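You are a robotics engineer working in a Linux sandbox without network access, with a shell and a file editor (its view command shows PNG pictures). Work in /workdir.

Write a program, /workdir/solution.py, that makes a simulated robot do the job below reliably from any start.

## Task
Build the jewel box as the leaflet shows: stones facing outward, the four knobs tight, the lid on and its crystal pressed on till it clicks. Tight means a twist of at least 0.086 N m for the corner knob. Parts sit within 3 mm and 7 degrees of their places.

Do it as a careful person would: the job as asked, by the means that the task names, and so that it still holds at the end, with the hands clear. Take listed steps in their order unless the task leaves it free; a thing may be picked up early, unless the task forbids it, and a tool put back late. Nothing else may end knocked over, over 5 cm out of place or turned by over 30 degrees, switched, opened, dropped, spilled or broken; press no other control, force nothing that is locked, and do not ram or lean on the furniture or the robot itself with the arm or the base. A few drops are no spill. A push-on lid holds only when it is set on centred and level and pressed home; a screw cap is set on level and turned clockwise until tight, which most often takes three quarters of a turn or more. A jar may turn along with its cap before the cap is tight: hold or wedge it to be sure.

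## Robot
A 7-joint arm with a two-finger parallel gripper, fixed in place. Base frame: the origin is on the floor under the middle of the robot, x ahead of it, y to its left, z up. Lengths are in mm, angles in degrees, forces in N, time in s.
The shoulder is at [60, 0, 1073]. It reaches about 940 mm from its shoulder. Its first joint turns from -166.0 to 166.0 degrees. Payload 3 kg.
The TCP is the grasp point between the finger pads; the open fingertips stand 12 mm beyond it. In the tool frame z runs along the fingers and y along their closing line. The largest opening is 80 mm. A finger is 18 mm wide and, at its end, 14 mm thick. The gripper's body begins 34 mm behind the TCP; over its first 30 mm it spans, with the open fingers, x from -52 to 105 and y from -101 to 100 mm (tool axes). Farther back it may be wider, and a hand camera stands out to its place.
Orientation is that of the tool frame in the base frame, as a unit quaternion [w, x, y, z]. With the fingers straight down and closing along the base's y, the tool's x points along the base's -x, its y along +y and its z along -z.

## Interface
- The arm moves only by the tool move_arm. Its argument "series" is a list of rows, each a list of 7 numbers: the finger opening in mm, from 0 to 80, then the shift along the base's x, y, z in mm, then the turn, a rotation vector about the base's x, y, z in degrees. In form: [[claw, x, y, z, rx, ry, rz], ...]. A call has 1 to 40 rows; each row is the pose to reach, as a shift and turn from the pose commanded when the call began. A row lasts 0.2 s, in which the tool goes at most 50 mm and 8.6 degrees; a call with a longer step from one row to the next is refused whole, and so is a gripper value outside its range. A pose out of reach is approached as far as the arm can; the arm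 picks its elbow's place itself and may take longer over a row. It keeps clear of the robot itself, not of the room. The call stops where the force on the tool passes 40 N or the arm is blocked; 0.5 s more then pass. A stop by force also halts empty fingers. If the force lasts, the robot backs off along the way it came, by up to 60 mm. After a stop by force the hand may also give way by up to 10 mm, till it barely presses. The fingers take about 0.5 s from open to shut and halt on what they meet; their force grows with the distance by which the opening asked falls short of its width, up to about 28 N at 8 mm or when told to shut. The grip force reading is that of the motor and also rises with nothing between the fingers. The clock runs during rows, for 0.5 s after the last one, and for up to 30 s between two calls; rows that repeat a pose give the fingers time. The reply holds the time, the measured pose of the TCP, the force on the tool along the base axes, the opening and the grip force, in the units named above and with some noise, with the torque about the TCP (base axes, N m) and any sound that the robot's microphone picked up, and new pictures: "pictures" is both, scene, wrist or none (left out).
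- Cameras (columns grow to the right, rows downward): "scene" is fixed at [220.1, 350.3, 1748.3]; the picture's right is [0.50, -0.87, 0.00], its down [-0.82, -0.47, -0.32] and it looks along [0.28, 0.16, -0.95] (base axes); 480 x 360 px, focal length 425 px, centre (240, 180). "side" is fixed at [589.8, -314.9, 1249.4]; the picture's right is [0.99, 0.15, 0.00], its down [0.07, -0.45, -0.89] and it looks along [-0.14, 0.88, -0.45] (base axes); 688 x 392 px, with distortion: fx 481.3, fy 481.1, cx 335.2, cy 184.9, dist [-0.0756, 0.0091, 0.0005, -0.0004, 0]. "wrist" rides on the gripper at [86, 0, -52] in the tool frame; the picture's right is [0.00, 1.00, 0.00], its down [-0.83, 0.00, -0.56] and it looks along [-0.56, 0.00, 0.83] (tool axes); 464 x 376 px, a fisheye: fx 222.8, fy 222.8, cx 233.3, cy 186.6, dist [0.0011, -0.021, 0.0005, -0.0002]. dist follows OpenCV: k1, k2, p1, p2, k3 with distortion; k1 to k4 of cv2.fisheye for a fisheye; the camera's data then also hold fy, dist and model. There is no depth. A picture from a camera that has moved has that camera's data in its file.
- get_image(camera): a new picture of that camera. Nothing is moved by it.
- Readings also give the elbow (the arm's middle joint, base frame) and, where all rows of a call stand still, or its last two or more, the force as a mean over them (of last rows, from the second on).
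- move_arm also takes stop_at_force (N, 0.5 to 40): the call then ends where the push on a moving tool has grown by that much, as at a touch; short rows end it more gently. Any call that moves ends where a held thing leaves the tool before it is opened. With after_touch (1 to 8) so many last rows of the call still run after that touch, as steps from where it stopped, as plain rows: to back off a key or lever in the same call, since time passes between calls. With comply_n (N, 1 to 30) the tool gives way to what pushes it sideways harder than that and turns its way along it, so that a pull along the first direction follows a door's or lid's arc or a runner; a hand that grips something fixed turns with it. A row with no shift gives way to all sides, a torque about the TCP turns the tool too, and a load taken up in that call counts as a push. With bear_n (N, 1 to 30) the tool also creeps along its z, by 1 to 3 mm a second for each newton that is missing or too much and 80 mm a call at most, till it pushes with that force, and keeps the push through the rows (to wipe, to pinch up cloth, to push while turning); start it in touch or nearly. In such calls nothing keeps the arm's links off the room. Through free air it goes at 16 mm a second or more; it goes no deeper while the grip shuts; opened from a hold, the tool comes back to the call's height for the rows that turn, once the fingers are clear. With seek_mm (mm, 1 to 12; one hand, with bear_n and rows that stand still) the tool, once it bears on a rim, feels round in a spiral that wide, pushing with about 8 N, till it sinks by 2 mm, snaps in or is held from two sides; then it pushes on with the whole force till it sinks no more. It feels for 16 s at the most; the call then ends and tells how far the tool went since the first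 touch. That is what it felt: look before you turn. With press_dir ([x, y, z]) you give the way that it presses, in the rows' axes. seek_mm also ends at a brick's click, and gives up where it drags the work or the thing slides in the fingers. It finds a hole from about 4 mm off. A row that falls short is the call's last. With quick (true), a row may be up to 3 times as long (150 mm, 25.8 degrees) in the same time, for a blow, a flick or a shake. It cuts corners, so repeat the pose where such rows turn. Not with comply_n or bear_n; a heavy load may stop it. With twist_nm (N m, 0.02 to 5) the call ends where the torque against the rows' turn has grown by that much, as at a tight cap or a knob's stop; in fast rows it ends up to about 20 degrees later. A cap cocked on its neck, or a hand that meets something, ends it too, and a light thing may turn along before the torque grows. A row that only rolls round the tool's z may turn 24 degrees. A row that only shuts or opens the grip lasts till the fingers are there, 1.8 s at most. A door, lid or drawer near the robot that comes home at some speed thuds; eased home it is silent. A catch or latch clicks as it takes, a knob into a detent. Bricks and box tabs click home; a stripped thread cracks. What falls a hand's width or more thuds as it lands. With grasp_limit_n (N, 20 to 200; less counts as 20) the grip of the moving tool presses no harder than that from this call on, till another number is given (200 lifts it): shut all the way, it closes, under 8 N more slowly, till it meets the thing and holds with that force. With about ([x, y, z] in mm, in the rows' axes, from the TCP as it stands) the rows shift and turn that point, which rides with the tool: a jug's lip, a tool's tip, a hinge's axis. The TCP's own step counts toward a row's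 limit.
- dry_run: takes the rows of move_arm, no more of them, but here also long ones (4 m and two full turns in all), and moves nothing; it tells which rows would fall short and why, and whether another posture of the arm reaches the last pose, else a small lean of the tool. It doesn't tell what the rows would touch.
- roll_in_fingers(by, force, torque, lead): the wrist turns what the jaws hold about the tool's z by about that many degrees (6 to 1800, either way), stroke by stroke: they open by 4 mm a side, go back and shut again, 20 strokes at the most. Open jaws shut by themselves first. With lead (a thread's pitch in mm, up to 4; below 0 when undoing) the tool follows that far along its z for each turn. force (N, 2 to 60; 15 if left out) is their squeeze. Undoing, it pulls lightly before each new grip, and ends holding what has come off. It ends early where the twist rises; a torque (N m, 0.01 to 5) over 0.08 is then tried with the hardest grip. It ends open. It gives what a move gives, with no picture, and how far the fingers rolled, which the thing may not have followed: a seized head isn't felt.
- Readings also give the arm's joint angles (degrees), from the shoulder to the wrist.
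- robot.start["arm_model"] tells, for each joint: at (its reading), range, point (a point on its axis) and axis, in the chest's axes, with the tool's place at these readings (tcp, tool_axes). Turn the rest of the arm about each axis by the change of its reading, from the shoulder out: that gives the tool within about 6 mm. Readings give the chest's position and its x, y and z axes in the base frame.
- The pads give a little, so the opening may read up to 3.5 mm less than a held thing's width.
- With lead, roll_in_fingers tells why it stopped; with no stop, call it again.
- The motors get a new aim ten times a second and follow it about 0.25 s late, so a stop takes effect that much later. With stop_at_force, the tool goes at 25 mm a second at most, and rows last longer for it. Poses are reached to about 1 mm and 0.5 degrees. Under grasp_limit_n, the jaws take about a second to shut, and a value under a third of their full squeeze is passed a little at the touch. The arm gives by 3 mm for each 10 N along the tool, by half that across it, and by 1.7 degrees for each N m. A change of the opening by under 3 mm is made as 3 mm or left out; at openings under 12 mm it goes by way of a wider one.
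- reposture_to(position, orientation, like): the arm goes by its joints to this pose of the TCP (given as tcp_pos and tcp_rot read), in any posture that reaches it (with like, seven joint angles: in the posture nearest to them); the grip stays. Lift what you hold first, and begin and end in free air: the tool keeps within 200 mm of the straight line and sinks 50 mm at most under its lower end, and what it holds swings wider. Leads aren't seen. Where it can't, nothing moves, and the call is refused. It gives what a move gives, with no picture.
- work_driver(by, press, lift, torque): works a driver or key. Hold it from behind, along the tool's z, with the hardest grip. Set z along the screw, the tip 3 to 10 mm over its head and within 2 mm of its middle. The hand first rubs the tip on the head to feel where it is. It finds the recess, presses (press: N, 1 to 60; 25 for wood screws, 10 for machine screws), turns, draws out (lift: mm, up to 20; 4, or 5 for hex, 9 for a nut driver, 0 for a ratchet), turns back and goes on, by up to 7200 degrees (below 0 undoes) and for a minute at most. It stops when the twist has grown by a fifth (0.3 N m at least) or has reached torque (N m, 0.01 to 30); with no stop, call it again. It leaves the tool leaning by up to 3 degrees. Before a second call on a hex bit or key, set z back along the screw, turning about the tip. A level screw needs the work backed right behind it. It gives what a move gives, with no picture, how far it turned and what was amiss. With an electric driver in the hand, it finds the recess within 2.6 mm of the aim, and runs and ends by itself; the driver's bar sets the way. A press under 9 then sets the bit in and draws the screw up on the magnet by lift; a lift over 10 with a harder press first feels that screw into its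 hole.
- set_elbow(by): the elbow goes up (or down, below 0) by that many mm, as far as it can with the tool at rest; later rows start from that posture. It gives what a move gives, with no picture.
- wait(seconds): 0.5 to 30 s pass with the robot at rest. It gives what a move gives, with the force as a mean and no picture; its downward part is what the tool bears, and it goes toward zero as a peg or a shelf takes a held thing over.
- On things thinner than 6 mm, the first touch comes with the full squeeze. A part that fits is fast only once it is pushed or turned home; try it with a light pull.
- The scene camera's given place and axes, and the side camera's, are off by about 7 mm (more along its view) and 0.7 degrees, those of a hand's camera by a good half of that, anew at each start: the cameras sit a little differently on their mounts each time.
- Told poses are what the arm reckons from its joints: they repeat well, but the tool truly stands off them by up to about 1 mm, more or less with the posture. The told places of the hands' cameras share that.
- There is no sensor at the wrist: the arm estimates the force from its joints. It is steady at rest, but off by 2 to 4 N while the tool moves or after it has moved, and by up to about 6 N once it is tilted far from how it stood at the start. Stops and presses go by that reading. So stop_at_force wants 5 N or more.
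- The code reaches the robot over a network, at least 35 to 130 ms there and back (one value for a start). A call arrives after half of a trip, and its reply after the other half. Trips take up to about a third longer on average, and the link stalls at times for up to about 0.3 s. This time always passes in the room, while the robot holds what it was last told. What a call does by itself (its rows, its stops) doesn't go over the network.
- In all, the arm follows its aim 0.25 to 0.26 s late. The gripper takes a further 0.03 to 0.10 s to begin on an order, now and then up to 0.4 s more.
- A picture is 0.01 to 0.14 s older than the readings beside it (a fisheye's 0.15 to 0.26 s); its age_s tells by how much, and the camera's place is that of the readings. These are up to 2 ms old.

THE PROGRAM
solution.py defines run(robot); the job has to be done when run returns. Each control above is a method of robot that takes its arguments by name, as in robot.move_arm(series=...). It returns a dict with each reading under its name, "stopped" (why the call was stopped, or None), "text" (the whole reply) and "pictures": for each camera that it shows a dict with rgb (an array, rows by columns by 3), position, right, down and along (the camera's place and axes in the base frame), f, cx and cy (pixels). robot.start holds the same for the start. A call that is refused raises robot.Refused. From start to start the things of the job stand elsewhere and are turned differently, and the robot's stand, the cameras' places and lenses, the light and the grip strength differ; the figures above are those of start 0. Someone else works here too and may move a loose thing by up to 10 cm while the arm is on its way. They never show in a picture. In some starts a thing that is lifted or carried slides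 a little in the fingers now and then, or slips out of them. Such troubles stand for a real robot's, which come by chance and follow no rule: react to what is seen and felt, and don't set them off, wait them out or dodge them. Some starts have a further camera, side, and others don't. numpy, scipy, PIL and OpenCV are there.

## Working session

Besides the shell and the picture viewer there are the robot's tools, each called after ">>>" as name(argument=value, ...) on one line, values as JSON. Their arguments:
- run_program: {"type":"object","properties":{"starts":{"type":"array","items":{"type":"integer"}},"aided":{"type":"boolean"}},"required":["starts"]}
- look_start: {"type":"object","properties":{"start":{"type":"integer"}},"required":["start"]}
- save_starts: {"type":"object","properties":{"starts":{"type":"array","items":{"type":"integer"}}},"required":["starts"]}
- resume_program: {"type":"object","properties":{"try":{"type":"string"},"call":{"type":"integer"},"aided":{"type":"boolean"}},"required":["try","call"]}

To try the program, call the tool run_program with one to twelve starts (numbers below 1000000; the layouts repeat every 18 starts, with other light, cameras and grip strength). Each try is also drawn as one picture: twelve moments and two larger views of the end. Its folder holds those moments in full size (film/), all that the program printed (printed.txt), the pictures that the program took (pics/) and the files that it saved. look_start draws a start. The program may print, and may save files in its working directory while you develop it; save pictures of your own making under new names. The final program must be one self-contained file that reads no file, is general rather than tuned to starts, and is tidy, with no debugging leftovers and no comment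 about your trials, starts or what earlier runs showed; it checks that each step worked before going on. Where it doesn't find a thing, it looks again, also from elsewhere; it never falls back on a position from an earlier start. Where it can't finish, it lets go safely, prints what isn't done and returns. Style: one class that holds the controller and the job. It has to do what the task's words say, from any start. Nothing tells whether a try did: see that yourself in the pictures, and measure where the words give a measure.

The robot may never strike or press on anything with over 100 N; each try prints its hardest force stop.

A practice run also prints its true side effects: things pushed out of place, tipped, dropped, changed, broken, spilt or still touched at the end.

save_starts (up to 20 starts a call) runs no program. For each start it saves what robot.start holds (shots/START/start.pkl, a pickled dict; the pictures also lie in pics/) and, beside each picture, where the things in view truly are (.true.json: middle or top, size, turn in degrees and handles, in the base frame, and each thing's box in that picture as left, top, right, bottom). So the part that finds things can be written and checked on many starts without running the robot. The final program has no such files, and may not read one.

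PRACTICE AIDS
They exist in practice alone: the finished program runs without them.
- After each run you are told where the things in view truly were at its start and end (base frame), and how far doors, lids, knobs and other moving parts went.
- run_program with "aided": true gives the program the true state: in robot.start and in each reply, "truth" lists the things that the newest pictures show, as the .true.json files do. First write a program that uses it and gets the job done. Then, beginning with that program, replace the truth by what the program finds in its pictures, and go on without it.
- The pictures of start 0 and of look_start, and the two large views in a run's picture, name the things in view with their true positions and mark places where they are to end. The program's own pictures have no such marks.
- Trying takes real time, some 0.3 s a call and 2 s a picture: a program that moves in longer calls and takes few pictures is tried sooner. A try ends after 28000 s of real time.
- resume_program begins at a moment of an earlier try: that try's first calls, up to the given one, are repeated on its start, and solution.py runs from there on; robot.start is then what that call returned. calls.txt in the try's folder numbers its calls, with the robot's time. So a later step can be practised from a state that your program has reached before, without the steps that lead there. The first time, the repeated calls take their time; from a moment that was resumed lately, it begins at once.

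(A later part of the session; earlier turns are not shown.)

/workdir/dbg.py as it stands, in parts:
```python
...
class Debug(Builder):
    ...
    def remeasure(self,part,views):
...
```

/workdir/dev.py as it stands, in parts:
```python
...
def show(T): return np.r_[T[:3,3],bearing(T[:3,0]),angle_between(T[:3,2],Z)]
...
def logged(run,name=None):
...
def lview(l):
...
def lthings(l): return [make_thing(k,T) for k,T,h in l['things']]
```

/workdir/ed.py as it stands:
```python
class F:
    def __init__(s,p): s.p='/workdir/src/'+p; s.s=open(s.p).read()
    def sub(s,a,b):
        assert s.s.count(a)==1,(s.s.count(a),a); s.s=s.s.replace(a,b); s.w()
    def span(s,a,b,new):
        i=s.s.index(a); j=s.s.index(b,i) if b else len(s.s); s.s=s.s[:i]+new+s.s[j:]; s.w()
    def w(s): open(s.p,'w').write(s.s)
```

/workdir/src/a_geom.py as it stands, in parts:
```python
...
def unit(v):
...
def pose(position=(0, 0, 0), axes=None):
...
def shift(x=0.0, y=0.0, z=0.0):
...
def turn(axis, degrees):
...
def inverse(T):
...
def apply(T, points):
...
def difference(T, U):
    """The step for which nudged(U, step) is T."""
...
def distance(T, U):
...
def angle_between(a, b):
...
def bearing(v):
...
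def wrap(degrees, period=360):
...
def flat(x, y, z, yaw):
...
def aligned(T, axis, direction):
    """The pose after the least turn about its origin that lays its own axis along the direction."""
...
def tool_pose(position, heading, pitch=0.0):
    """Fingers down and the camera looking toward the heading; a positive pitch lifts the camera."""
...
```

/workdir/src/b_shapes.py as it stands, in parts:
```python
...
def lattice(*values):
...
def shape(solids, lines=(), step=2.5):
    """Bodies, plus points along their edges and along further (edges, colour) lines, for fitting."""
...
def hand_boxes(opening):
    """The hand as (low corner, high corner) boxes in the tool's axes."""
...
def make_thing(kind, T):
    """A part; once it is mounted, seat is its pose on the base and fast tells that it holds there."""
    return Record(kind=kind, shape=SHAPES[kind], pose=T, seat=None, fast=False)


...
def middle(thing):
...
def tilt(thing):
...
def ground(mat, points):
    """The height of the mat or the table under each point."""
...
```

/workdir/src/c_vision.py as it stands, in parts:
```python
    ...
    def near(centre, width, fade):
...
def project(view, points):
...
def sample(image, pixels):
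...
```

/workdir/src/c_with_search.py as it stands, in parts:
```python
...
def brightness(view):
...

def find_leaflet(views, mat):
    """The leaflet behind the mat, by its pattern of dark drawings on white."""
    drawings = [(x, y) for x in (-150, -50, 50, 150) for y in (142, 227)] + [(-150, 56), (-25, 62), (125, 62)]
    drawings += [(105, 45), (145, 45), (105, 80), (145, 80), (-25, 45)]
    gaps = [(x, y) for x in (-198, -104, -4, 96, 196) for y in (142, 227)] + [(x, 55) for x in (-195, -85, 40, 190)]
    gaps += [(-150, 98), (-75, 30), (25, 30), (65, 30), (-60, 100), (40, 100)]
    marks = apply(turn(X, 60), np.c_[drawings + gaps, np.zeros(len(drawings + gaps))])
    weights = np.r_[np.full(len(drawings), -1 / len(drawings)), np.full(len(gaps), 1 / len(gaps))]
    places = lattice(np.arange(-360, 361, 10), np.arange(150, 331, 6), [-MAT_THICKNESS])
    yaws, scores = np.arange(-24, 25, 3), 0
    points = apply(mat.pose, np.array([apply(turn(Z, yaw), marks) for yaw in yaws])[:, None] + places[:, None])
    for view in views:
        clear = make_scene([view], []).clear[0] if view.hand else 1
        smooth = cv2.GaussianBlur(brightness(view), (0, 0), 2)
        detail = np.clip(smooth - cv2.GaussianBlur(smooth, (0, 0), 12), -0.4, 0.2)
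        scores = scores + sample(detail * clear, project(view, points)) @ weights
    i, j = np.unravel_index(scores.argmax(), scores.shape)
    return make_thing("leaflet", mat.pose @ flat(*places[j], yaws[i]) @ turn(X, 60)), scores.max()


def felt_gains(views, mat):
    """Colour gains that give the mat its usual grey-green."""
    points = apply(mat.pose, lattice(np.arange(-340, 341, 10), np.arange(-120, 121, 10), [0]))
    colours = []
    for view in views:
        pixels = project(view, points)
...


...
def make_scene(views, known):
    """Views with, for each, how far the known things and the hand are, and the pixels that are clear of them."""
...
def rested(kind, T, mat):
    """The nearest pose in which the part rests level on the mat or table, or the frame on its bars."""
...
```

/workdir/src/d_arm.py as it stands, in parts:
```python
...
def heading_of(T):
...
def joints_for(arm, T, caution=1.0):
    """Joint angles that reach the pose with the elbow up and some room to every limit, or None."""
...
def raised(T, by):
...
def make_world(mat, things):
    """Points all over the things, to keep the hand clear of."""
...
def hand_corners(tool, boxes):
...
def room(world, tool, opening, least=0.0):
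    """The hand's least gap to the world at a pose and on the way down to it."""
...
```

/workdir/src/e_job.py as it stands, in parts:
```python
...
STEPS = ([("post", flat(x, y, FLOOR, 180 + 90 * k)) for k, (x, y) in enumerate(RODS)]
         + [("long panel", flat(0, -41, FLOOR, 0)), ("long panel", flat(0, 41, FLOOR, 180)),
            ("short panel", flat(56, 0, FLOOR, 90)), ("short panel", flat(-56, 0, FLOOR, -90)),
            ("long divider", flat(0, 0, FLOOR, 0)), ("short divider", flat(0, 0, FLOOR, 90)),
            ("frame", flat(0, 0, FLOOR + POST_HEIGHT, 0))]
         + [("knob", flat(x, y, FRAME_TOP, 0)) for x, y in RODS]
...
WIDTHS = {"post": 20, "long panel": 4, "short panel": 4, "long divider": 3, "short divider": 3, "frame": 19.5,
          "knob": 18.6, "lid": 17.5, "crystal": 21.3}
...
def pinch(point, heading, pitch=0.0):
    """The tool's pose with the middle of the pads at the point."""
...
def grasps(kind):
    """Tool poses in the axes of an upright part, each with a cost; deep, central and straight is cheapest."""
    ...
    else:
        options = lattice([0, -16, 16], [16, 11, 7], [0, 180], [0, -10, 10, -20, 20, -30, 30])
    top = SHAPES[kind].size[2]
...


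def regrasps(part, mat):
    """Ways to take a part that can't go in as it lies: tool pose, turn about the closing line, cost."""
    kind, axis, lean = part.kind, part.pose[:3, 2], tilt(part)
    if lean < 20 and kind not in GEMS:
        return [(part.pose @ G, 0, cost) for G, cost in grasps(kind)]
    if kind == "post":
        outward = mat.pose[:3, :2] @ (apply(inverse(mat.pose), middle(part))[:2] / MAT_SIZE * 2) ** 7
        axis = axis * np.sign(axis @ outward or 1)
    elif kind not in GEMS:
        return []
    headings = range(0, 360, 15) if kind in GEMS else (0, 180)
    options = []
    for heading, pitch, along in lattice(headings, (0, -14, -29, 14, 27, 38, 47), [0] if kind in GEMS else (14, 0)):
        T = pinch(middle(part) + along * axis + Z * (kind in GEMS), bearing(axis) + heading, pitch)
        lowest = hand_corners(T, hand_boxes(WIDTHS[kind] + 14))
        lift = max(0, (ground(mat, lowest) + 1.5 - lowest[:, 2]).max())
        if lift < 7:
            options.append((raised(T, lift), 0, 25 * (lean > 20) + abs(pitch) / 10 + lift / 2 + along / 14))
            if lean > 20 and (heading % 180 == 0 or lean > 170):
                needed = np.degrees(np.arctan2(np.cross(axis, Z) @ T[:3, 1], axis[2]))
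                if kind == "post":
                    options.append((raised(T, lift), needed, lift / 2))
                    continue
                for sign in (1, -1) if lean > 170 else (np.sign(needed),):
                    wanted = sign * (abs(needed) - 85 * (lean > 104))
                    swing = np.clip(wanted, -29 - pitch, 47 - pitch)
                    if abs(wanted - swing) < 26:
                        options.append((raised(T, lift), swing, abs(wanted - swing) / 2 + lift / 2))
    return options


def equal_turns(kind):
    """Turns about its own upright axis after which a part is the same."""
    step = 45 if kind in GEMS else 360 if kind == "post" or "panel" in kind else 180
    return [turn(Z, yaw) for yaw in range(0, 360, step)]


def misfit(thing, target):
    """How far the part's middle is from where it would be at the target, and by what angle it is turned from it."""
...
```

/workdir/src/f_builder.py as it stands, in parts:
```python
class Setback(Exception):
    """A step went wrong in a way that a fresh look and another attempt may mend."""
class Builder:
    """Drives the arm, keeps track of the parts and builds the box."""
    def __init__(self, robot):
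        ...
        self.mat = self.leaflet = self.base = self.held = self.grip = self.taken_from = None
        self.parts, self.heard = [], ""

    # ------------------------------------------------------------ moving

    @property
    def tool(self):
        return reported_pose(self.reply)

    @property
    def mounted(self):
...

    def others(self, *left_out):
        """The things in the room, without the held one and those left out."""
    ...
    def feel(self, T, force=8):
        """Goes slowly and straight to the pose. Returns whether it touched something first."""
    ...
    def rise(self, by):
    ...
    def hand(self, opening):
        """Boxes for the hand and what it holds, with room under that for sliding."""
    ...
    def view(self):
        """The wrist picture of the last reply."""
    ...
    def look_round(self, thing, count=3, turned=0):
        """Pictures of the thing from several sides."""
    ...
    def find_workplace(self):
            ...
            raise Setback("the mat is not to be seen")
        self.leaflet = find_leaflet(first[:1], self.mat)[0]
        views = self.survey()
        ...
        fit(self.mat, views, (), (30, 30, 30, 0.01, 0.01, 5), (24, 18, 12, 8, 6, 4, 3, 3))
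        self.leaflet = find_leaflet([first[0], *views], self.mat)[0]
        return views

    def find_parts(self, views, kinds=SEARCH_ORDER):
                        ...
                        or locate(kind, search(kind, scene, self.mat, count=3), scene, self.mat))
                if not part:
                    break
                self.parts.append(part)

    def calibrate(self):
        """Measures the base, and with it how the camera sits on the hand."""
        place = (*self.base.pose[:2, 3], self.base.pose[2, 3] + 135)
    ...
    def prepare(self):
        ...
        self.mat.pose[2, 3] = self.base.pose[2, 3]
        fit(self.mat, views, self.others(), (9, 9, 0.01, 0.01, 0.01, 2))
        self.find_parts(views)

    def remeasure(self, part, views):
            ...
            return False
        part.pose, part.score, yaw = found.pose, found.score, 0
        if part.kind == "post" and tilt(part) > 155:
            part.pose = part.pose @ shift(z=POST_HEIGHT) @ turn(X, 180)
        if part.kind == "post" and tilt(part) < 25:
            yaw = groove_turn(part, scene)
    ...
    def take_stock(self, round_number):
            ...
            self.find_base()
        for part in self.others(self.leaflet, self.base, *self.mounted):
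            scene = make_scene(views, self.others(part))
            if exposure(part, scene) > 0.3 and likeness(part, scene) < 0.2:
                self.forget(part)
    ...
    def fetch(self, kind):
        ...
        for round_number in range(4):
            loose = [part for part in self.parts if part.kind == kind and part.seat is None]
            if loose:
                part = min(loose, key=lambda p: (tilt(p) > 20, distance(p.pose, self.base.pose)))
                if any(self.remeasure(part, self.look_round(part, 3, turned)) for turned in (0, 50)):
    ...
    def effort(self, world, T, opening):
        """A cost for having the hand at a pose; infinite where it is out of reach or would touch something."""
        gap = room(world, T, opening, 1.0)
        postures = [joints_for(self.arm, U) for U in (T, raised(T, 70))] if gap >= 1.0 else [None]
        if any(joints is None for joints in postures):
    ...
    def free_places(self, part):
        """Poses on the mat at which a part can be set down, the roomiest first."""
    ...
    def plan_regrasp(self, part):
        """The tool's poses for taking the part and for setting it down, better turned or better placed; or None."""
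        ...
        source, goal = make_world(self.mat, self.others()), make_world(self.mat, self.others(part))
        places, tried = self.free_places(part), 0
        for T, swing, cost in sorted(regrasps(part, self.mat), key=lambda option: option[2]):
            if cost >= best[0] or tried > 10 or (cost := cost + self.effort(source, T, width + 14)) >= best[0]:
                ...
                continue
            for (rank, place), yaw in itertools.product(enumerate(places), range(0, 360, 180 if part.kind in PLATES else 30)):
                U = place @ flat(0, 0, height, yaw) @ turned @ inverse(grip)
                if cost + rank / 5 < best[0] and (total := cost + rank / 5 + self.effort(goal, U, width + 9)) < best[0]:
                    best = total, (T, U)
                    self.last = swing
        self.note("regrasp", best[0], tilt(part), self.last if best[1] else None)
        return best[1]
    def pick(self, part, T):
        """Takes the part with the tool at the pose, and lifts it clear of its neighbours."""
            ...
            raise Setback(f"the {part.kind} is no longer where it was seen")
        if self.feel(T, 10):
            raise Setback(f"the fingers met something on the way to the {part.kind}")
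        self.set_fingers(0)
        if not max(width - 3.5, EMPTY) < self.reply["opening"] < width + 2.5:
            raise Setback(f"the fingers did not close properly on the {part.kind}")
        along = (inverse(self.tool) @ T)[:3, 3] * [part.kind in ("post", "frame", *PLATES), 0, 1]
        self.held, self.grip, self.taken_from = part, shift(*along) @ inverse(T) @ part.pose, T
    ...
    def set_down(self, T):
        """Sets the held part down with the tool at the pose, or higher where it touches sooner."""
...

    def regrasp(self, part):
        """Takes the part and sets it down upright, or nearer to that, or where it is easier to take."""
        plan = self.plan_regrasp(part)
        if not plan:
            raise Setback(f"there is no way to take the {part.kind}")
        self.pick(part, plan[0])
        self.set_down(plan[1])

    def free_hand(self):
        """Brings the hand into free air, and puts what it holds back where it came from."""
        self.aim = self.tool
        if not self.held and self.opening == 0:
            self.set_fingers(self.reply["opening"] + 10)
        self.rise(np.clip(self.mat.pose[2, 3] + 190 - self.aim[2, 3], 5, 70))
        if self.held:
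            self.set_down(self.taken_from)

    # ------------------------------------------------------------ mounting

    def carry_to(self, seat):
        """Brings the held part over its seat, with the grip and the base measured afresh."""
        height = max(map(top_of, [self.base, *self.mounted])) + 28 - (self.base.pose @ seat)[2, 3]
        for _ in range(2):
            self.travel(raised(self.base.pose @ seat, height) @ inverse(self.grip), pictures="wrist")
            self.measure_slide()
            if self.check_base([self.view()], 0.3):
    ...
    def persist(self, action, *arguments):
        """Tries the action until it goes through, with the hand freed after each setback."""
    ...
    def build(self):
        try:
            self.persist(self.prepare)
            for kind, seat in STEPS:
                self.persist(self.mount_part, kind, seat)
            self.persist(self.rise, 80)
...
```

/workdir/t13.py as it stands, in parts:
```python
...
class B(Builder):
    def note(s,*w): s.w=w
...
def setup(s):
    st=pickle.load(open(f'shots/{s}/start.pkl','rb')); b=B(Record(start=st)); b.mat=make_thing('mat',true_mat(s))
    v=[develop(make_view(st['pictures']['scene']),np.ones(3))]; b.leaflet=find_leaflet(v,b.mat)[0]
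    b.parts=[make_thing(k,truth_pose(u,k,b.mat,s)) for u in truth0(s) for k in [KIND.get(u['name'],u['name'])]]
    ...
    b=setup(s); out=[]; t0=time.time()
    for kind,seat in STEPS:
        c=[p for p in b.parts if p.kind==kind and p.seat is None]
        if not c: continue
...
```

```bash
cd /workdir && python - <<'EOF'
from ed import F
f=F('e_job.py')
f.sub('lattice([0, -16, 16], [16, 11, 7], [0, 180], [0, -10, 10, -20, 20, -30, 30])','lattice([0, -14, 14, -24, 24], [16, 11], [0, 180], range(-40, 41, 10))')
f.sub('''    for heading, pitch, along in lattice(headings, (0, -14, -29, 14, 27, 38, 47), [0] if kind in GEMS else (14, 0)):
        T = pinch(middle(part) + along * axis + Z * (kind in GEMS), bearing(axis) + heading, pitch)
''','''    offsets = (0, -4, 4) if kind in GEMS else (14, 0, -12)
    for heading, pitch, along in lattice(headings, (0, -14, -29, 14, 27, 38, 47), offsets):
        ahead = turn(Z, bearing(axis) + heading * (kind in GEMS))[:3, 0]
        T = pinch(middle(part) + along * ahead + Z * (kind in GEMS), bearing(axis) + heading, pitch)
        aside = abs(along) / 2 if kind in GEMS else (14 - along) / 3
''')
f.sub('25 * (lean > 20) + abs(pitch) / 10 + lift / 2 + along / 14))','25 * (lean > 20) + abs(pitch) / 10 + lift / 2 + abs(along) / 3))')
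f.sub('''                    options.append((raised(T, lift), needed, lift / 2))''','''                    options.append((raised(T, lift), needed, lift / 2 + aside))''')
f.sub('''abs(wanted - swing) / 2 + lift / 2))''','''abs(wanted - swing) / 2 + lift / 2 + aside))''')
f=F('f_builder.py')
f.sub('''        self.parts, self.heard = [], ""
''','''        self.parts, self.failed, self.heard = [], [], ""
''')
f.sub('''    def others(self, *left_out):''','''    @property
    def loose(self):
        return [part for part in self.parts if part.seat is None and part is not self.base]

    def others(self, *left_out):''')
f.sub('''        gap = room(world, T, opening, 1.0)
''','''        if any(np.abs(difference(T, U)).max() < 4 for U in self.failed):
            return np.inf
        gap = room(world, T, opening, 1.0)
''')
f.sub('''        if self.feel(T, 10):
            raise Setback(f"the fingers met something on the way to the {part.kind}")
''','''        if self.feel(T, 10):
            if distance(self.tool, T) > 5:
                self.failed.append(T)
                raise Setback(f"the fingers met something on the way to the {part.kind}")
            self.rise(1.5)
''')
f.sub('''            raise Setback(f"the fingers did not close''','''            self.failed.append(T)
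            raise Setback(f"the fingers did not close''')
f.span('    def regrasp(self','    def free_hand','''    def regrasp(self, part):
        """Sets the part down upright, or nearer to that, or where it is easier to take; else moves a neighbour away."""
        neighbours = [p for p in self.loose if p.kind in ("post", "lid", *GEMS) and 0 < distance(p.pose, part.pose) < 150]
        for thing in [part, *sorted(neighbours, key=lambda p: distance(p.pose, part.pose))]:
            if (thing is part or self.remeasure(thing, self.look_round(thing))) and (plan := self.plan_regrasp(thing)):
                self.pick(thing, plan[0])
                return self.set_down(plan[1])
        raise Setback(f"there is no way to take the {part.kind}")

    def shut_in(self, part):
        """Whether the box will have grown too close round a loose part by the time that its turn comes."""
        last = max(k for k, (kind, _) in enumerate(STEPS) if kind == part.kind)
        box = [make_thing(kind, self.base.pose @ seat) for kind, seat in STEPS[:last]]
        world = make_world(self.mat, [self.leaflet, self.base, *box])
        return all(room(world, T, WIDTHS[part.kind] + 14, 3) < 3 for T, _, _ in regrasps(part, self.mat))

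    def make_room(self):
        """Moves parts into the open that could no longer be taken once the box has grown."""
        for part in self.loose:
            if part.kind in ("post", "lid", *GEMS) and distance(part.pose, self.base.pose) < 180 and self.shut_in(part):
                self.note("shut in", part.kind)
                if self.remeasure(part, self.look_round(part)) and self.shut_in(part) and self.plan_regrasp(part):
                    self.regrasp(part)

''')
f.sub('''        for part in self.others(self.leaflet, self.base, *self.mounted):
            scene = make_scene(views, self.others(part))
            if exposure''','''        for part in self.loose:
            scene = make_scene(views, self.others(part))
            if part is not self.held and exposure''')
f.sub("loose = [part for part in self.parts if part.kind == kind and part.seat is None]","loose = [part for part in self.loose if part.kind == kind]")
f.sub('''            self.persist(self.prepare)
''','''            self.persist(self.prepare)
            self.persist(self.make_room)
''')
f.sub('''        self.leaflet = find_leaflet([first[0], *views], self.mat)[0]
        return views''','''        self.leaflet = find_leaflet([first[0], *views], self.mat)[0]
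        return views''')
f.sub('''        fit(self.mat, views, self.others(), (9, 9, 0.01, 0.01, 0.01, 2))
''','''        fit(self.mat, views, self.others(), (9, 9, 0.01, 0.01, 0.01, 2))
        self.leaflet = find_leaflet(views, self.mat, self.leaflet)[0]
''')
f=F('c_with_search.py')
f.sub('''def find_leaflet(views, mat):
    """The leaflet behind the mat, by its pattern of dark drawings on white."""''','''def find_leaflet(views, mat, near=None):
    """The leaflet behind the mat, by its pattern of dark drawings on white; more finely when near a known pose."""''')
f.sub('''    yaws, scores = np.arange(-24, 25, 3), 0
''','''    yaws, scores = np.arange(-24, 25, 3), 0
    if near:
        T = inverse(mat.pose) @ near.pose
        places = lattice(T[0, 3] + np.arange(-24, 25, 4), T[1, 3] + np.arange(-24, 25, 2), [-MAT_THICKNESS])
        yaws = bearing(T[:3, 0]) + np.arange(-5, 6)
''')
EOF
cat >> dbg.py <<'EOF'
Debug.make_room=lambda self: Builder.make_room(self) if self.fresh else None
EOF
python - <<'EOF'
s=open('/workdir/t13.py').read()
s=s.replace("    for kind,seat in STEPS:\n","""    def sim(p,plan):
        p.pose=plan[1]@inverse(plan[0])@p.pose; t=tilt(p)
        if p.kind in GEMS: p.pose=rested(p.kind,p.pose,b.mat) if t<40 or t>70 else aligned(p.pose,Z,unit(p.pose[:3,2]*[1,1,0]))
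        elif p.kind=='post' and t>150: p.pose=p.pose@shift(z=56)@turn(X,180)
    for p in b.loose:
        if p.kind in ('post','lid',*GEMS) and distance(p.pose,b.base.pose)<180 and b.shut_in(p):
            plan=b.plan_regrasp(p); out.append('SHUT %s %.0f'%(p.kind,b.w[1]))
            if plan: sim(p,plan)
    for kind,seat in STEPS:
""",1).replace("b.leaflet=find_leaflet(v,b.mat)[0]","b.leaflet=find_leaflet(v,b.mat)[0]; b.leaflet.pose=shift(*b.mat.pose[:3,1]*10*(s==13))@b.leaflet.pose")
open('/workdir/t13.py','w').write(s)
EOF
(python t13.py 0 1 2 3 4 5 6 7 8 > v/p1.txt 2>&1 &  python t13.py 9 10 11 12 13 14 15 16 17 > v/p2.txt 2>&1; wait); cat v/p1.txt v/p2.txt
cat > t17.py <<'EOF'
from dev import *
for run in ('009_start13','009_start16','009_start7','012_start0','012_start3'):
    L=logged(run); l=L[-1]; mat=make_thing('mat',l['mat']); leaf=lthings(l)[0]
    def vw(ls):
        out=[]
        for x in ls: x=dict(x,mount=l['mount'],gains=l['gains']); out.append(lview(x))
        return out
    a,sa=find_leaflet(vw(L[:6]),mat,leaf); c,sc=find_leaflet(vw(L[12:64:2]),mat,leaf)
    print(run,show(inverse(mat.pose)@leaf.pose),show(inverse(mat.pose)@a.pose),show(inverse(mat.pose)@c.pose))
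EOF
python t17.py
```

```text
0 post R(90) 2 ok 1; short panel ok 18; knob R(180) 15 R(90) 15 ok 3 | 12s
1  | 4s
2 knob R(90) 27 R(90) 12 ok 3; knob R(90) 31 R(90) 12 ok 3; knob R(94) 30 R(90) 12 ok 3 | 12s
3 SHUT knob inf; knob R(0) 8 ok 3 | 6s
4 knob R(0) 8 ok 3; knob R(0) 5 ok 3 | 15s
5 SHUT knob inf; post R(90) inf; knob R(0) inf | 4s
6 knob R(0) 8 ok 3; knob R(0) 2 ok 3 | 7s
7 post R(90) inf; short panel R(0) inf; knob R(0) 7 ok 3; knob R(117) 5 R(90) 12 ok 3 | 20s
8 knob ok 10; knob R(90) 31 R(90) 12 ok 3; knob R(90) 12 ok 3; lid ok 11 | 10s
9 post R(90) 3 ok 0; knob R(90) 28 R(90) 12 ok 3 | 7s
10 knob R(50) 5 ok 3 | 5s
11 lid ok 8 | 4s
12 knob R(0) 6 ok 3 | 10s
13 post R(90) 32 R(90) inf; knob R(0) 7 ok 3; knob R(0) 5 ok 3 | 12s
14 post R(90) inf | 4s
15 knob R(0) 2 ok 3 | 4s
16  | 3s
17 knob R(149) 14 R(90) 12 ok 3 | 5s
009_start13 [ 42.15 192.31   0.84  -5.64  60.  ] [ 38.15 200.31  -8.    -3.64  60.  ] [ 50.15 200.31  -8.    -3.64  60.  ]
009_start16 [ 20.57 210.26 -10.23  -8.91  60.  ] [ 24.57 214.26  -8.    -8.91  60.  ] [ 28.57 210.26  -8.    -6.91  60.  ]
009_start7 [-42.12 239.92  -8.12  -0.19  60.  ] [-34.12 219.92  -8.    -1.19  60.  ] [-30.12 235.92  -8.    -1.19  60.  ]
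012_start0 [  8.94 215.61 -11.69 -11.87  60.  ] [  4.94 207.61  -8.   -15.87  60.  ] [  4.94 209.61  -8.   -16.87  60.  ]
012_start3 [ 57.95 244.64  -7.24   2.97  60.  ] [ 61.95 248.64  -8.     0.97  60.  ] [ 61.95 258.64  -8.     3.97  60.  ]
```

```bash
cd /workdir && python - <<'EOF'
from ed import F
f=F('c_with_search.py')
f.sub('''def find_leaflet(views, mat, near=None):
    """The leaflet behind the mat, by its pattern of dark drawings on white; more finely when near a known pose."""''','''def pattern(view):
    """The small dark and light marks in a view, apart from those on the hand."""
    smooth = cv2.GaussianBlur(brightness(view), (0, 0), 2)
    marks = np.clip(smooth - cv2.GaussianBlur(smooth, (0, 0), 12), -0.4, 0.2)
    return marks * make_scene([view], []).clear[0] if view.hand else marks


def find_leaflet(views, mat):
    """The leaflet behind the mat, by its pattern of dark drawings on white."""''')
f.span('''    yaws, scores = np.arange(-24, 25, 3), 0
''','def felt_gains','''    yaws = np.arange(-24, 25, 3)
    points = apply(mat.pose, np.array([apply(turn(Z, yaw), marks) for yaw in yaws])[:, None] + places[:, None])
    scores = sum(sample(pattern(view), project(view, points)) @ weights for view in views)
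    i, j = np.unravel_index(scores.argmax(), scores.shape)
    return make_thing("leaflet", mat.pose @ flat(*places[j], yaws[i]) @ turn(X, 60))


def settle_leaflet(leaflet, views, mat):
    """Moves the leaflet to and fro, and turns it, until the views agree best on its drawings."""
    foot = flat(*leaflet.pose[:2, 3], mat.pose[2, 3] - MAT_THICKNESS, bearing(leaflet.pose[:3, 0]))
    poses = [foot @ flat(0, y, 0, yaw) @ turn(X, 60) for y, yaw in lattice(range(-30, 31, 2), range(-7, 8))]
    sheet = lattice(range(-190, 191, 10), range(30, 270, 10), [0])
    points = np.array([apply(T, sheet) for T in poses])
    seen = np.array([sample(pattern(view), project(view, points)) for view in views])
    leaflet.pose = poses[(seen.sum(0) ** 2 - (seen ** 2).sum(0)).sum(1).argmax()]


''')
f=F('f_builder.py')
f.sub('self.leaflet = find_leaflet(first[:1], self.mat)[0]','self.leaflet = find_leaflet(first[:1], self.mat)')
f.sub('self.leaflet = find_leaflet([first[0], *views], self.mat)[0]','self.leaflet = find_leaflet([first[0], *views], self.mat)')
f.sub('        self.leaflet = find_leaflet(views, self.mat, self.leaflet)[0]\n','        settle_leaflet(self.leaflet, views, self.mat)\n')
f.span('''        places, tried = self.free_places(part), 0
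''','''            for (rank, place), yaw''','''        places, tried = self.free_places(part), []
        for T, swing, cost in sorted(regrasps(part, self.mat), key=lambda option: option[2]):
            if cost >= best[0] or tried.count(swing == 0) > 6:
                continue
            grip = inverse(T) @ part.pose
            turned = T @ turn(Y, swing) @ grip
            if not swing and tilt(part) < 20:
                turned = aligned(turned, Z, Z)
            turned = turn(Z, -bearing(turned[:3, 0]) * (part.kind in PLATES)) @ turned
            turned = shift(*-apply(turned, part.shape.middle)) @ turned
            resting = -apply(turned, part.shape.points)[:, 2].min()
            height = max(resting, 1.5 - hand_corners(turned @ inverse(grip), hand_boxes(width + 14))[:, 2].min())
            if height > resting + 5 or (cost := cost + self.effort(source, T, width + 14)) >= best[0]:
                continue
            tried.append(swing == 0)
''')
EOF
sed -i 's/find_leaflet(v,b.mat)\[0\]/find_leaflet(v,b.mat)/' t13.py
cat > t17.py <<'EOF'
from dev import *
for run in ('009_start13','009_start16','009_start7','012_start0','012_start3'):
    L=logged(run); l=L[-1]; mat=make_thing('mat',l['mat']); leaf=lthings(l)[0]; out=[]
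    for ls in (L[:6],L[:12],L[12:64:4],L[13:64:4]):
        lf=make_thing('leaflet',leaf.pose); t=time.time(); settle_leaflet(lf,[lview(dict(x,mount=l['mount'],gains=l['gains'])) for x in ls],mat); out.append(show(inverse(mat.pose)@lf.pose)[[1,3]])
    print(run,show(inverse(mat.pose)@leaf.pose)[[1,3]],*out,time.time()-t)
EOF
python t17.py
(python t13.py 3 5 7 > v/p1.txt 2>&1 &  python t13.py 13 14 0 > v/p2.txt 2>&1; wait); cat v/p1.txt v/p2.txt
```

```text
009_start13 [192.31  -5.64] [198.29  -2.64] [192.31  -3.64] [200.28  -2.64] [200.28  -1.64] 1.0352349281311035
009_start16 [210.26  -8.91] [220.14  -5.91] [218.17  -7.91] [218.17  -5.91] [216.19  -4.91] 1.154092788696289
009_start7 [239.92  -0.19] [235.92  -0.19] [233.92  -1.19] [229.92   1.81] [231.92  -0.19] 1.1041278839111328
012_start0 [215.61 -11.87] [211.69 -12.87] [207.78 -13.87] [207.78 -12.87] [207.78 -12.87] 1.1386969089508057
012_start3 [244.64   2.97] [256.63   5.97] [252.63   3.97] [252.63   6.97] [254.63   5.97] 1.0177648067474365
3 SHUT knob inf; knob R(0) 8 ok 3 | 6s
5 SHUT knob inf; post R(90) 32 R(90) 4 ok 1; knob R(0) inf | 6s
7 post R(90) 29 R(90) 6 ok 0; short panel R(0) inf; knob R(0) 7 ok 3; knob R(117) 5 R(90) 12 ok 3 | 19s
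13 post R(90) 32 R(90) 28 R(90) 28 R(90) 28 R(90) 28 R(90) 28; knob R(0) 7 ok 3; knob R(0) 5 ok 3 | 17s
14 post R(90) 30 R(90) 7 ok 0 | 6s
0 post R(90) 2 ok 1; short panel ok 18; knob R(180) 15 R(90) 15 ok 3 | 11s
```

```bash
cd /workdir && cat > t16.py <<'EOF'
from t13 import *
def why(b,p,n=6,only=None):
    W=make_world(b.mat,b.others()); res=[]
    for T,sw,c in regrasps(p,b.mat):
        if only is not None and (sw!=0)!=only: continue
        r=room(W,T,WIDTHS[p.kind]+14,-99)
        res.append((r,c,sw,wrap(heading_of(T)-bearing(b.mat.pose[:3,0])),angle_between(T[:3,2],-Z),T[2,3]-740,joints_for(b.arm,T) is not None,joints_for(b.arm,raised(T,70)) is not None,T))
    res.sort(key=lambda r:-r[0])
    for r in res[:n]:
        T=r[-1]; gaps=[(round(room(make_world(b.mat,[t]),T,WIDTHS[p.kind]+14,-99),1),t.kind) for t in b.others()]
        print(np.array(r[:-1],float),min(gaps),round(room(make_world(b.mat,[]),T,WIDTHS[p.kind]+14,-99),1))
for s in (3,5):
    b=setup(s); p=max([p for p in b.parts if p.kind=='knob'],key=lambda p:apply(inverse(b.mat.pose),middle(p))[1]-abs(apply(inverse(b.mat.pose),middle(p))[0]))
    print(s,apply(inverse(b.mat.pose),middle(p)),show(inverse(b.mat.pose)@b.leaflet.pose),show(inverse(b.mat.pose)@b.base.pose)); why(b,p,4)
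b=setup(13); p=[p for p in b.parts if tilt(p)>20][0]
plan=b.plan_regrasp(p); p.pose=plan[1]@inverse(plan[0])@p.pose; print(apply(inverse(b.mat.pose),middle(p)),p.pose[:3,2]); why(b,p,14,True)
EOF
python t16.py
```

```text
3 [ 14.68 154.91   2.  ] [ 60. 246.  -8.   6.  60.] [ 1.86 68.85  0.   -0.    0.  ]
[  -1.5     5.02    0.   -121.     14.     18.97    1.      1.  ] (-1.5, 'base') -1.5
[-1.59  5.02  0.   74.   14.   18.97  1.    1.  ] (-1.6, 'base') -1.6
[  -3.04    3.69    0.   -121.     14.     18.97    1.      1.  ] (-3.0, 'base') -1.9
[-3.6   3.69  0.   74.   14.   18.97  1.    1.  ] (-3.6, 'post') -0.7
5 [ 50.94 153.32   2.  ] [-100.  222.   -8.   -9.   60.] [ 0.9  67.85  0.   -0.    0.  ]
[ 0.82  5.02  0.   93.   14.   18.97  1.    1.  ] (0.8, 'base') 1.5
[ 0.24  5.02  0.   78.   14.   18.97  1.    1.  ] (0.2, 'base') 0.4
[-0.14  3.69  0.   93.   14.   18.97  1.    1.  ] (-0.1, 'base') 0.5
[-0.73  3.69  0.   78.   14.   18.97  1.    1.  ] (-0.7, 'base') -0.5
[236.73 -35.67  10.  ] [-0.63  0.78  0.  ]
[  3.5   0.  -90.   -6.    0.   21.5   1.    1. ] (3.5, 'base') 3.5
[  3.5    4.67 -90.    -6.     0.    21.5    1.     1.  ] (3.5, 'base') 3.5
[  3.5    8.67 -90.    -6.     0.    21.5    1.     1.  ] (3.5, 'base') 3.5
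[  3.5    0.96 -90.    -6.    14.    23.32   0.     0.  ] (3.5, 'base') 3.5
[  3.5    5.63 -90.    -6.    14.    23.32   0.     0.  ] (3.5, 'base') 3.5
[  3.5    9.63 -90.    -6.    14.    23.32   0.     0.  ] (3.5, 'base') 3.5
[  3.5    0.96 -90.    -6.    14.    23.32   1.     1.  ] (3.5, 'base') 3.5
[  3.5    5.63 -90.    -6.    14.    23.32   1.     1.  ] (3.5, 'base') 3.5
[  3.5    9.63 -90.    -6.    14.    23.32   1.     1.  ] (3.5, 'base') 3.5
[  3.5    1.58 -90.    -6.    27.    24.28   1.     1.  ] (3.5, 'base') 3.5
[  3.5    6.25 -90.    -6.    27.    24.28   1.     1.  ] (3.5, 'base') 3.5
[  3.5   10.25 -90.    -6.    27.    24.28   1.     1.  ] (3.5, 'base') 3.5
[  3.5    1.87 -90.    -6.    38.    24.5    1.     1.  ] (3.5, 'base') 3.5
[  3.5    6.54 -90.    -6.    38.    24.5    1.     1.  ] (3.5, 'base') 3.5
```

```bash
cd /workdir
python - <<'EOF'
from ed import F
f=F('e_job.py')
f.span('def regrasps(','def equal_turns','''def regrasps(part, mat):
    """Ways to take a part that can't go in as it lies: tool pose, turn about the closing line, cost."""
    kind, axis, lean = part.kind, part.pose[:3, 2], tilt(part)
    if kind not in GEMS and (lean < 20 or kind != "post"):
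        return [(part.pose @ G, 0, cost) for G, cost in grasps(kind) if lean < 20]
    first = bearing(axis if 20 < lean < 170 else mat.pose[:3, 0])
    headings, offsets = (range(0, 360, 15), (0, -4, 4)) if kind in GEMS else ((0, 180), (14, 0, -12))
    options = []
    for heading, pitch, along in lattice(headings, (0, -14, -29, 14, 27, 38, 47), offsets):
        ahead = turn(Z, first + heading * (kind in GEMS))[:3, 0]
        T = pinch(middle(part) + along * ahead + Z * (kind in GEMS), first + heading, pitch)
        lowest = hand_corners(T, hand_boxes(WIDTHS[kind] + 14))[:, 2].min()
        for lift in {max(0, mat.pose[2, 3] - below + 1.5 - lowest) for below in (0, MAT_THICKNESS)}:
            if lift < 8:
                cost = lift + abs(along - offsets[0]) / 3
                options.append((raised(T, lift), 0, cost + 25 * (lean > 20) + abs(pitch) / 10))
                if lean > 170 or lean > 20 and heading % 180 == 0:
                    options += [(raised(T, lift), swing, cost + more) for swing, more in swings(part, T, pitch)]
    return options


def swings(part, T, pitch):
    """Turns about the closing line that stand a part up, or lay a knob that is on its head on its side; with costs."""
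    axis, lean = part.pose[:3, 2], tilt(part)
    needed = np.degrees(np.arctan2(np.cross(axis, Z) @ T[:3, 1], axis[2]))
    if part.kind == "post":
        return [(needed, 0)]
    wanted = np.array([1, -1] if lean > 170 else [np.sign(needed)]) * (abs(needed) - 85 * (lean > 104))
    possible = np.clip(wanted, -29 - pitch, 47 - pitch)
    return [(swing, missing / 2) for swing, missing in zip(possible, np.abs(wanted - possible)) if missing < 26]


def head_toward(post, direction):
    """The pose of a post, whose two ends look alike, with its head at the end that points in the direction."""
    return post.pose if post.pose[:3, 2] @ direction >= 0 else post.pose @ shift(z=POST_HEIGHT) @ turn(unit(X + Y), 180)


''')
f=F('f_builder.py')
f.sub('''                if not part:
                    break
''','''                if not part:
                    break
                if kind == "post":
                    outward = self.mat.pose[:3, :2] @ (apply(inverse(self.mat.pose), middle(part))[:2] / MAT_SIZE) ** 7
                    part.pose = head_toward(part, unit(outward) + 2 * Z)
''')
f.sub('''        part.pose, part.score, yaw = found.pose, found.score, 0
        if part.kind == "post" and tilt(part) > 155:
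            part.pose = part.pose @ shift(z=POST_HEIGHT) @ turn(X, 180)
''','''        if part.kind == "post":
            fall = part.pose[:3, 2] if tilt(part) > 45 else unit((middle(found) - middle(part)) * [1, 1, 0])
            found.pose = head_toward(found, fall + 2 * Z)
        part.pose, part.score, yaw = found.pose, found.score, 0
''')
f.sub('''                U = place @ flat(0, 0, height, yaw) @ turned @ inverse(grip)
''','''                U = place @ flat(0, 0, height, yaw) @ turned @ inverse(grip)
                again = tool_pose(U[:3, 3], heading_of(U) + 180)
                if cost + rank / 5 >= best[0] or turned[2, 2] < 0.5 and joints_for(self.arm, again, 1.5) is None:
                    continue
''')
f.sub("if cost + rank / 5 < best[0] and (total := cost + rank / 5 + self.effort(goal, U, width + 9)) < best[0]:","if (total := cost + rank / 5 + self.effort(goal, U, width + 9)) < best[0]:")
EOF
cat > t16.py <<'EOF'
from t13 import *
b=setup(7); p=max([p for p in b.parts if p.kind=='short panel'],key=lambda p:np.linalg.norm(p.pose[:2,3]-[60,0]))
for q in b.parts:
    if q.kind in('post','long panel') or q.kind=='short panel' and q is not p: q.pose=q.pose@shift(z=500)
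W=make_world(b.mat,b.others()); G_=make_world(b.mat,b.others(p))
pl=b.free_places(p)[0]
for G,c in grasps('short panel'):
    e=b.effort(W,p.pose@G,18)
    if e<np.inf:
        print(G[:3,3],c,e,[(room(G_,pl@turn(Z,y)@G,13,-99),joints_for(b.arm,pl@turn(Z,y)@G,0),joints_for(b.arm,raised(pl@turn(Z,y)@G,70),0)) for y in (0,)])
EOF
python t16.py
(python t13.py 3 5 7 2 > v/p1.txt 2>&1 &  python t13.py 13 14 0 8 > v/p2.txt 2>&1; wait); cat v/p1.txt v/p2.txt
```

```text
[ 2.25  0.   41.68] 6.916666666666667 5.128754835440756 [(8.0, array([83.33, 57.32,  0.  , 77.8 , 62.9 , 34.46, 77.72]), array([82.98, 49.05,  0.  , 82.45, 58.39, 36.43, 82.97]))]
[ 2.25  0.   46.68] 8.166666666666668 2.790408777273126 [(8.0, array([83.31, 56.69,  0.  , 78.21, 62.61, 34.57, 78.06]), array([82.95, 48.51,  0.  , 82.68, 58.04, 36.62, 83.38]))]
[16.25  0.   46.68] 9.566666666666666 7.018498702715094 [(8.0, array([82.44, 55.24,  0.  , 80.68, 63.71, 34.66, 75.98]), array([82.08, 47.07,  0.  , 85.04, 58.96, 36.69, 81.51]))]
[25.75  0.   42.03] 7.65 2.7950321592862646 [(8.0, array([82.76, 54.93,  0.  , 81.  , 45.95, 33.32, 90.99]), array([82.28, 46.94,  0.  , 84.71, 41.74, 36.65, 95.72]))]
[25.75  0.   47.03] 8.9 2.6872072167157763 [(8.0, array([82.73, 54.32,  0.  , 81.35, 45.66, 33.52, 91.3 ]), array([82.24, 46.42,  0.  , 84.88, 41.43, 36.93, 96.08]))]
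[26.25  0.   46.68] 10.566666666666666 5.946947929274892 [(8.0, array([81.81, 54.25,  0.  , 82.35, 64.42, 34.75, 74.56]), array([81.44, 46.09,  0.  , 86.64, 59.56, 36.78, 80.22]))]
3 SHUT knob 14 | 8s
5 SHUT knob 14; post R(90) 33 R(90) 29 R(90) 4 ok 1 | 11s
7 post R(90) 31 R(90) 7 ok 0; short panel R(0) inf; knob R(0) 8 ok 3; knob R(117) 5 R(90) 14 ok 3 | 19s
2 knob R(90) 27 R(90) 14 ok 3; knob R(90) 32 R(90) 13 ok 3; knob R(94) 31 R(90) 13 ok 3 | 12s
13 post R(90) 37 R(90) 28 R(90) 28 R(90) 28 R(90) 28 R(90) 28; knob R(0) 7 ok 3; knob R(0) 5 ok 3 | 13s
14 post R(90) 32 R(90) 6 ok 0 | 6s
0 post R(90) 3 ok 1; short panel ok 18; knob R(180) 17 R(90) 14 ok 3 | 10s
8 knob ok 10; knob R(90) 32 R(90) 13 ok 3; knob R(90) 14 ok 3; lid ok 11 | 8s
```

```bash
cd /workdir && python - <<'EOF'
from ed import F
f=F('b_shapes.py')
f.sub('seat=None, fast=False)','seat=None, fast=False, snags=0)')
f=F('f_builder.py')
f.sub('key=lambda p: (tilt(p) > 20, distance(p.pose, self.base.pose))','key=lambda p: (p.snags, tilt(p) > 20, distance(p.pose, self.base.pose))')
f.sub('''        raise Setback(f"there is no way to take''','''        part.snags += 1
        raise Setback(f"there is no way to take''')
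EOF
cat > t16.py <<'EOF'
from t13 import *
b=setup(13); p=[p for p in b.parts if tilt(p)>20][0]
for q in b.parts:
    if q.kind=='post' and q is not p: q.pose=q.pose@shift(z=500)
plan=b.plan_regrasp(p); p.pose=plan[1]@inverse(plan[0])@p.pose; print(apply(inverse(b.mat.pose),middle(p)),p.pose[:3,2],np.linalg.norm(middle(p)[:2]-[60,0]),bearing(middle(p)-[60,0,0]))
W=make_world(b.mat,b.others())
for T,sw,c in sorted(regrasps(p,b.mat),key=lambda o:o[2]):
    if sw and c<4:
        print('%.0f %.1f head %.0f lean %.0f room %.1f'%(sw,c,heading_of(T),angle_between(T[:3,2],-Z),room(W,T,34,-99)),joints_for(b.arm,T,0),b.effort(W,T,34))
EOF
python t16.py
```

```text
[236.73 -35.67  10.  ] [-0.63  0.78  0.  ] 462.9797243750972 42.80519323770346
-90 0.0 head 129 lean 0 room 3.5 [ 44.5   25.19   0.   141.84   0.21  13.02 -84.62] 1.6476232828753261
-90 0.0 head 129 lean 14 room 1.6 [  45.52   25.58    0.    138.74   45.58   19.71 -127.04] 5.4921025408605715
-90 0.0 head 129 lean 29 room 0.2 [  39.82   26.9     0.    135.23   61.59   33.5  -146.02] inf
-90 0.0 head 129 lean 14 room 1.6 [ 44.39  25.72   0.   137.92 -39.05  22.39 -47.47] 5.4921025408605715
-90 0.0 head 129 lean 27 room 0.3 [ 49.2   27.31   0.   133.91 -50.77  35.14 -33.42] inf
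-90 0.0 head 129 lean 38 room -0.2 [ 53.86  29.92   0.   130.29 -54.97  46.5  -26.8 ] inf
-90 0.0 head 129 lean 47 room -0.4 [ 57.52  32.97   0.   126.95 -56.77  55.83 -23.15] inf
90 0.0 head -51 lean 0 room 3.5 [ 44.51  25.22   0.   141.81  -0.24  12.92  95.83] 3.352206717848385
90 0.0 head -51 lean 14 room 1.6 None inf
90 0.0 head -51 lean 29 room -0.4 None inf
90 0.0 head -51 lean 14 room 1.6 [ 45.62  25.59   0.   138.73  45.6   19.55  53.03] 6.142950751349414
90 0.0 head -51 lean 27 room 0.3 [ 40.81  26.6    0.   135.66  60.42  31.39  35.77] inf
90 0.0 head -51 lean 38 room -0.2 [ 35.84  28.58   0.   133.22  65.67  42.37  27.59] inf
90 0.0 head -51 lean 47 room -0.4 [ 31.82  31.15   0.   130.88  67.76  51.58  23.04] inf
-90 0.0 head 129 lean 0 room 3.5 [ 44.5   25.19   0.   141.84   0.21  13.02 -84.62] 1.647623282875088
90 0.0 head -51 lean 0 room 3.5 [ 44.51  25.22   0.   141.81  -0.24  12.92  95.83] 3.352206717848144
-90 1.9 head 129 lean 14 room 3.5 [  45.47   25.25    0.    138.89   45.19   19.85 -126.69] 1.45
-90 1.9 head 129 lean 14 room 3.5 [ 44.44  25.39   0.   138.06 -38.74  22.55 -47.76] 1.45
90 1.9 head -51 lean 14 room 3.5 None inf
90 1.9 head -51 lean 14 room 3.5 [ 45.57  25.26   0.   138.89  45.21  19.69  53.39] 2.109701681125036
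-90 3.2 head 129 lean 27 room 3.5 [ 49.25  26.79   0.   134.12 -50.41  35.35 -33.81] 1.45
90 3.2 head -51 lean 27 room 3.5 [ 40.76  26.07   0.   135.91  59.98  31.55  36.24] 1.5001754476987799
-90 3.3 head 129 lean 29 room 3.5 [  39.78   26.34    0.    135.48   61.16   33.65 -145.56] 1.8484202449925686
90 3.3 head -51 lean 29 room 1.9 None inf
-90 3.7 head 129 lean 38 room 3.5 [ 53.9   29.33   0.   130.53 -54.68  46.71 -27.17] 1.45
90 3.7 head -51 lean 38 room 3.5 [ 35.8   27.97   0.   133.5   65.31  42.52  28.04] 1.6624458581261188
-90 3.9 head 129 lean 47 room 3.5 [ 57.55  32.37   0.   127.21 -56.56  56.03 -23.48] 1.45
90 3.9 head -51 lean 47 room 2.6 [ 31.79  30.52   0.   131.17  67.49  51.72  23.43] 3.6211367533624688
```

```bash
cd /workdir && python - <<'EOF'
from ed import F
f=F('e_job.py')
f.sub('''        for lift in {max(0, mat.pose[2, 3] - below + 1.5 - lowest) for below in (0, MAT_THICKNESS)}:''','''        for lift in {max(0, level + 1.5 - lowest) for level in (mat.pose[2, 3], float(ground(mat, middle(part))))}:''')
EOF
cat >> t16.py <<'EOF'
print('----')
e0=b.effort
def eff(W,T,o):
    r=e0(W,T,o); 
    if o==34 or r<np.inf: print(o,T[:3,3],'lean %.0f'%angle_between(T[:3,2],-Z),r)
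    return r
b.effort=eff; b.plan_regrasp(p); print(b.w)
EOF
python t16.py | sed -n '/----/,$p' | head -30
```

```text
----
34 [390.33 326.14 763.32] lean 14 inf
34 [389.8  326.8  764.36] lean 29 inf
34 [389.25 327.47 764.27] lean 47 1.45
29 [403.62 309.73 792.56] lean 43 0.7862400504744429
29 [401.92 320.45 792.56] lean 43 3.551845804792981
29 [466.39 246.96 792.56] lean 43 0.5532925816035951
29 [468.3  249.58 792.56] lean 43 0.7708852016518554
29 [468.63 252.81 792.56] lean 43 1.1470758621230819
29 [460.2  245.98 792.56] lean 43 3.4580054644165648
29 [463.43 245.64 792.56] lean 43 1.4131585842392664
29 [187.69 429.3  792.56] lean 43 0.9254955157481023
29 [188.03 432.53 792.56] lean 43 1.1143653066082844
29 [364.8  292.55 792.56] lean 43 0.9272415098555493
29 [361.19 300.65 792.56] lean 43 2.250708922424981
('regrasp', np.float64(6.082461956707452), 89.99999999999999, np.float64(-89.99999999999999))
```

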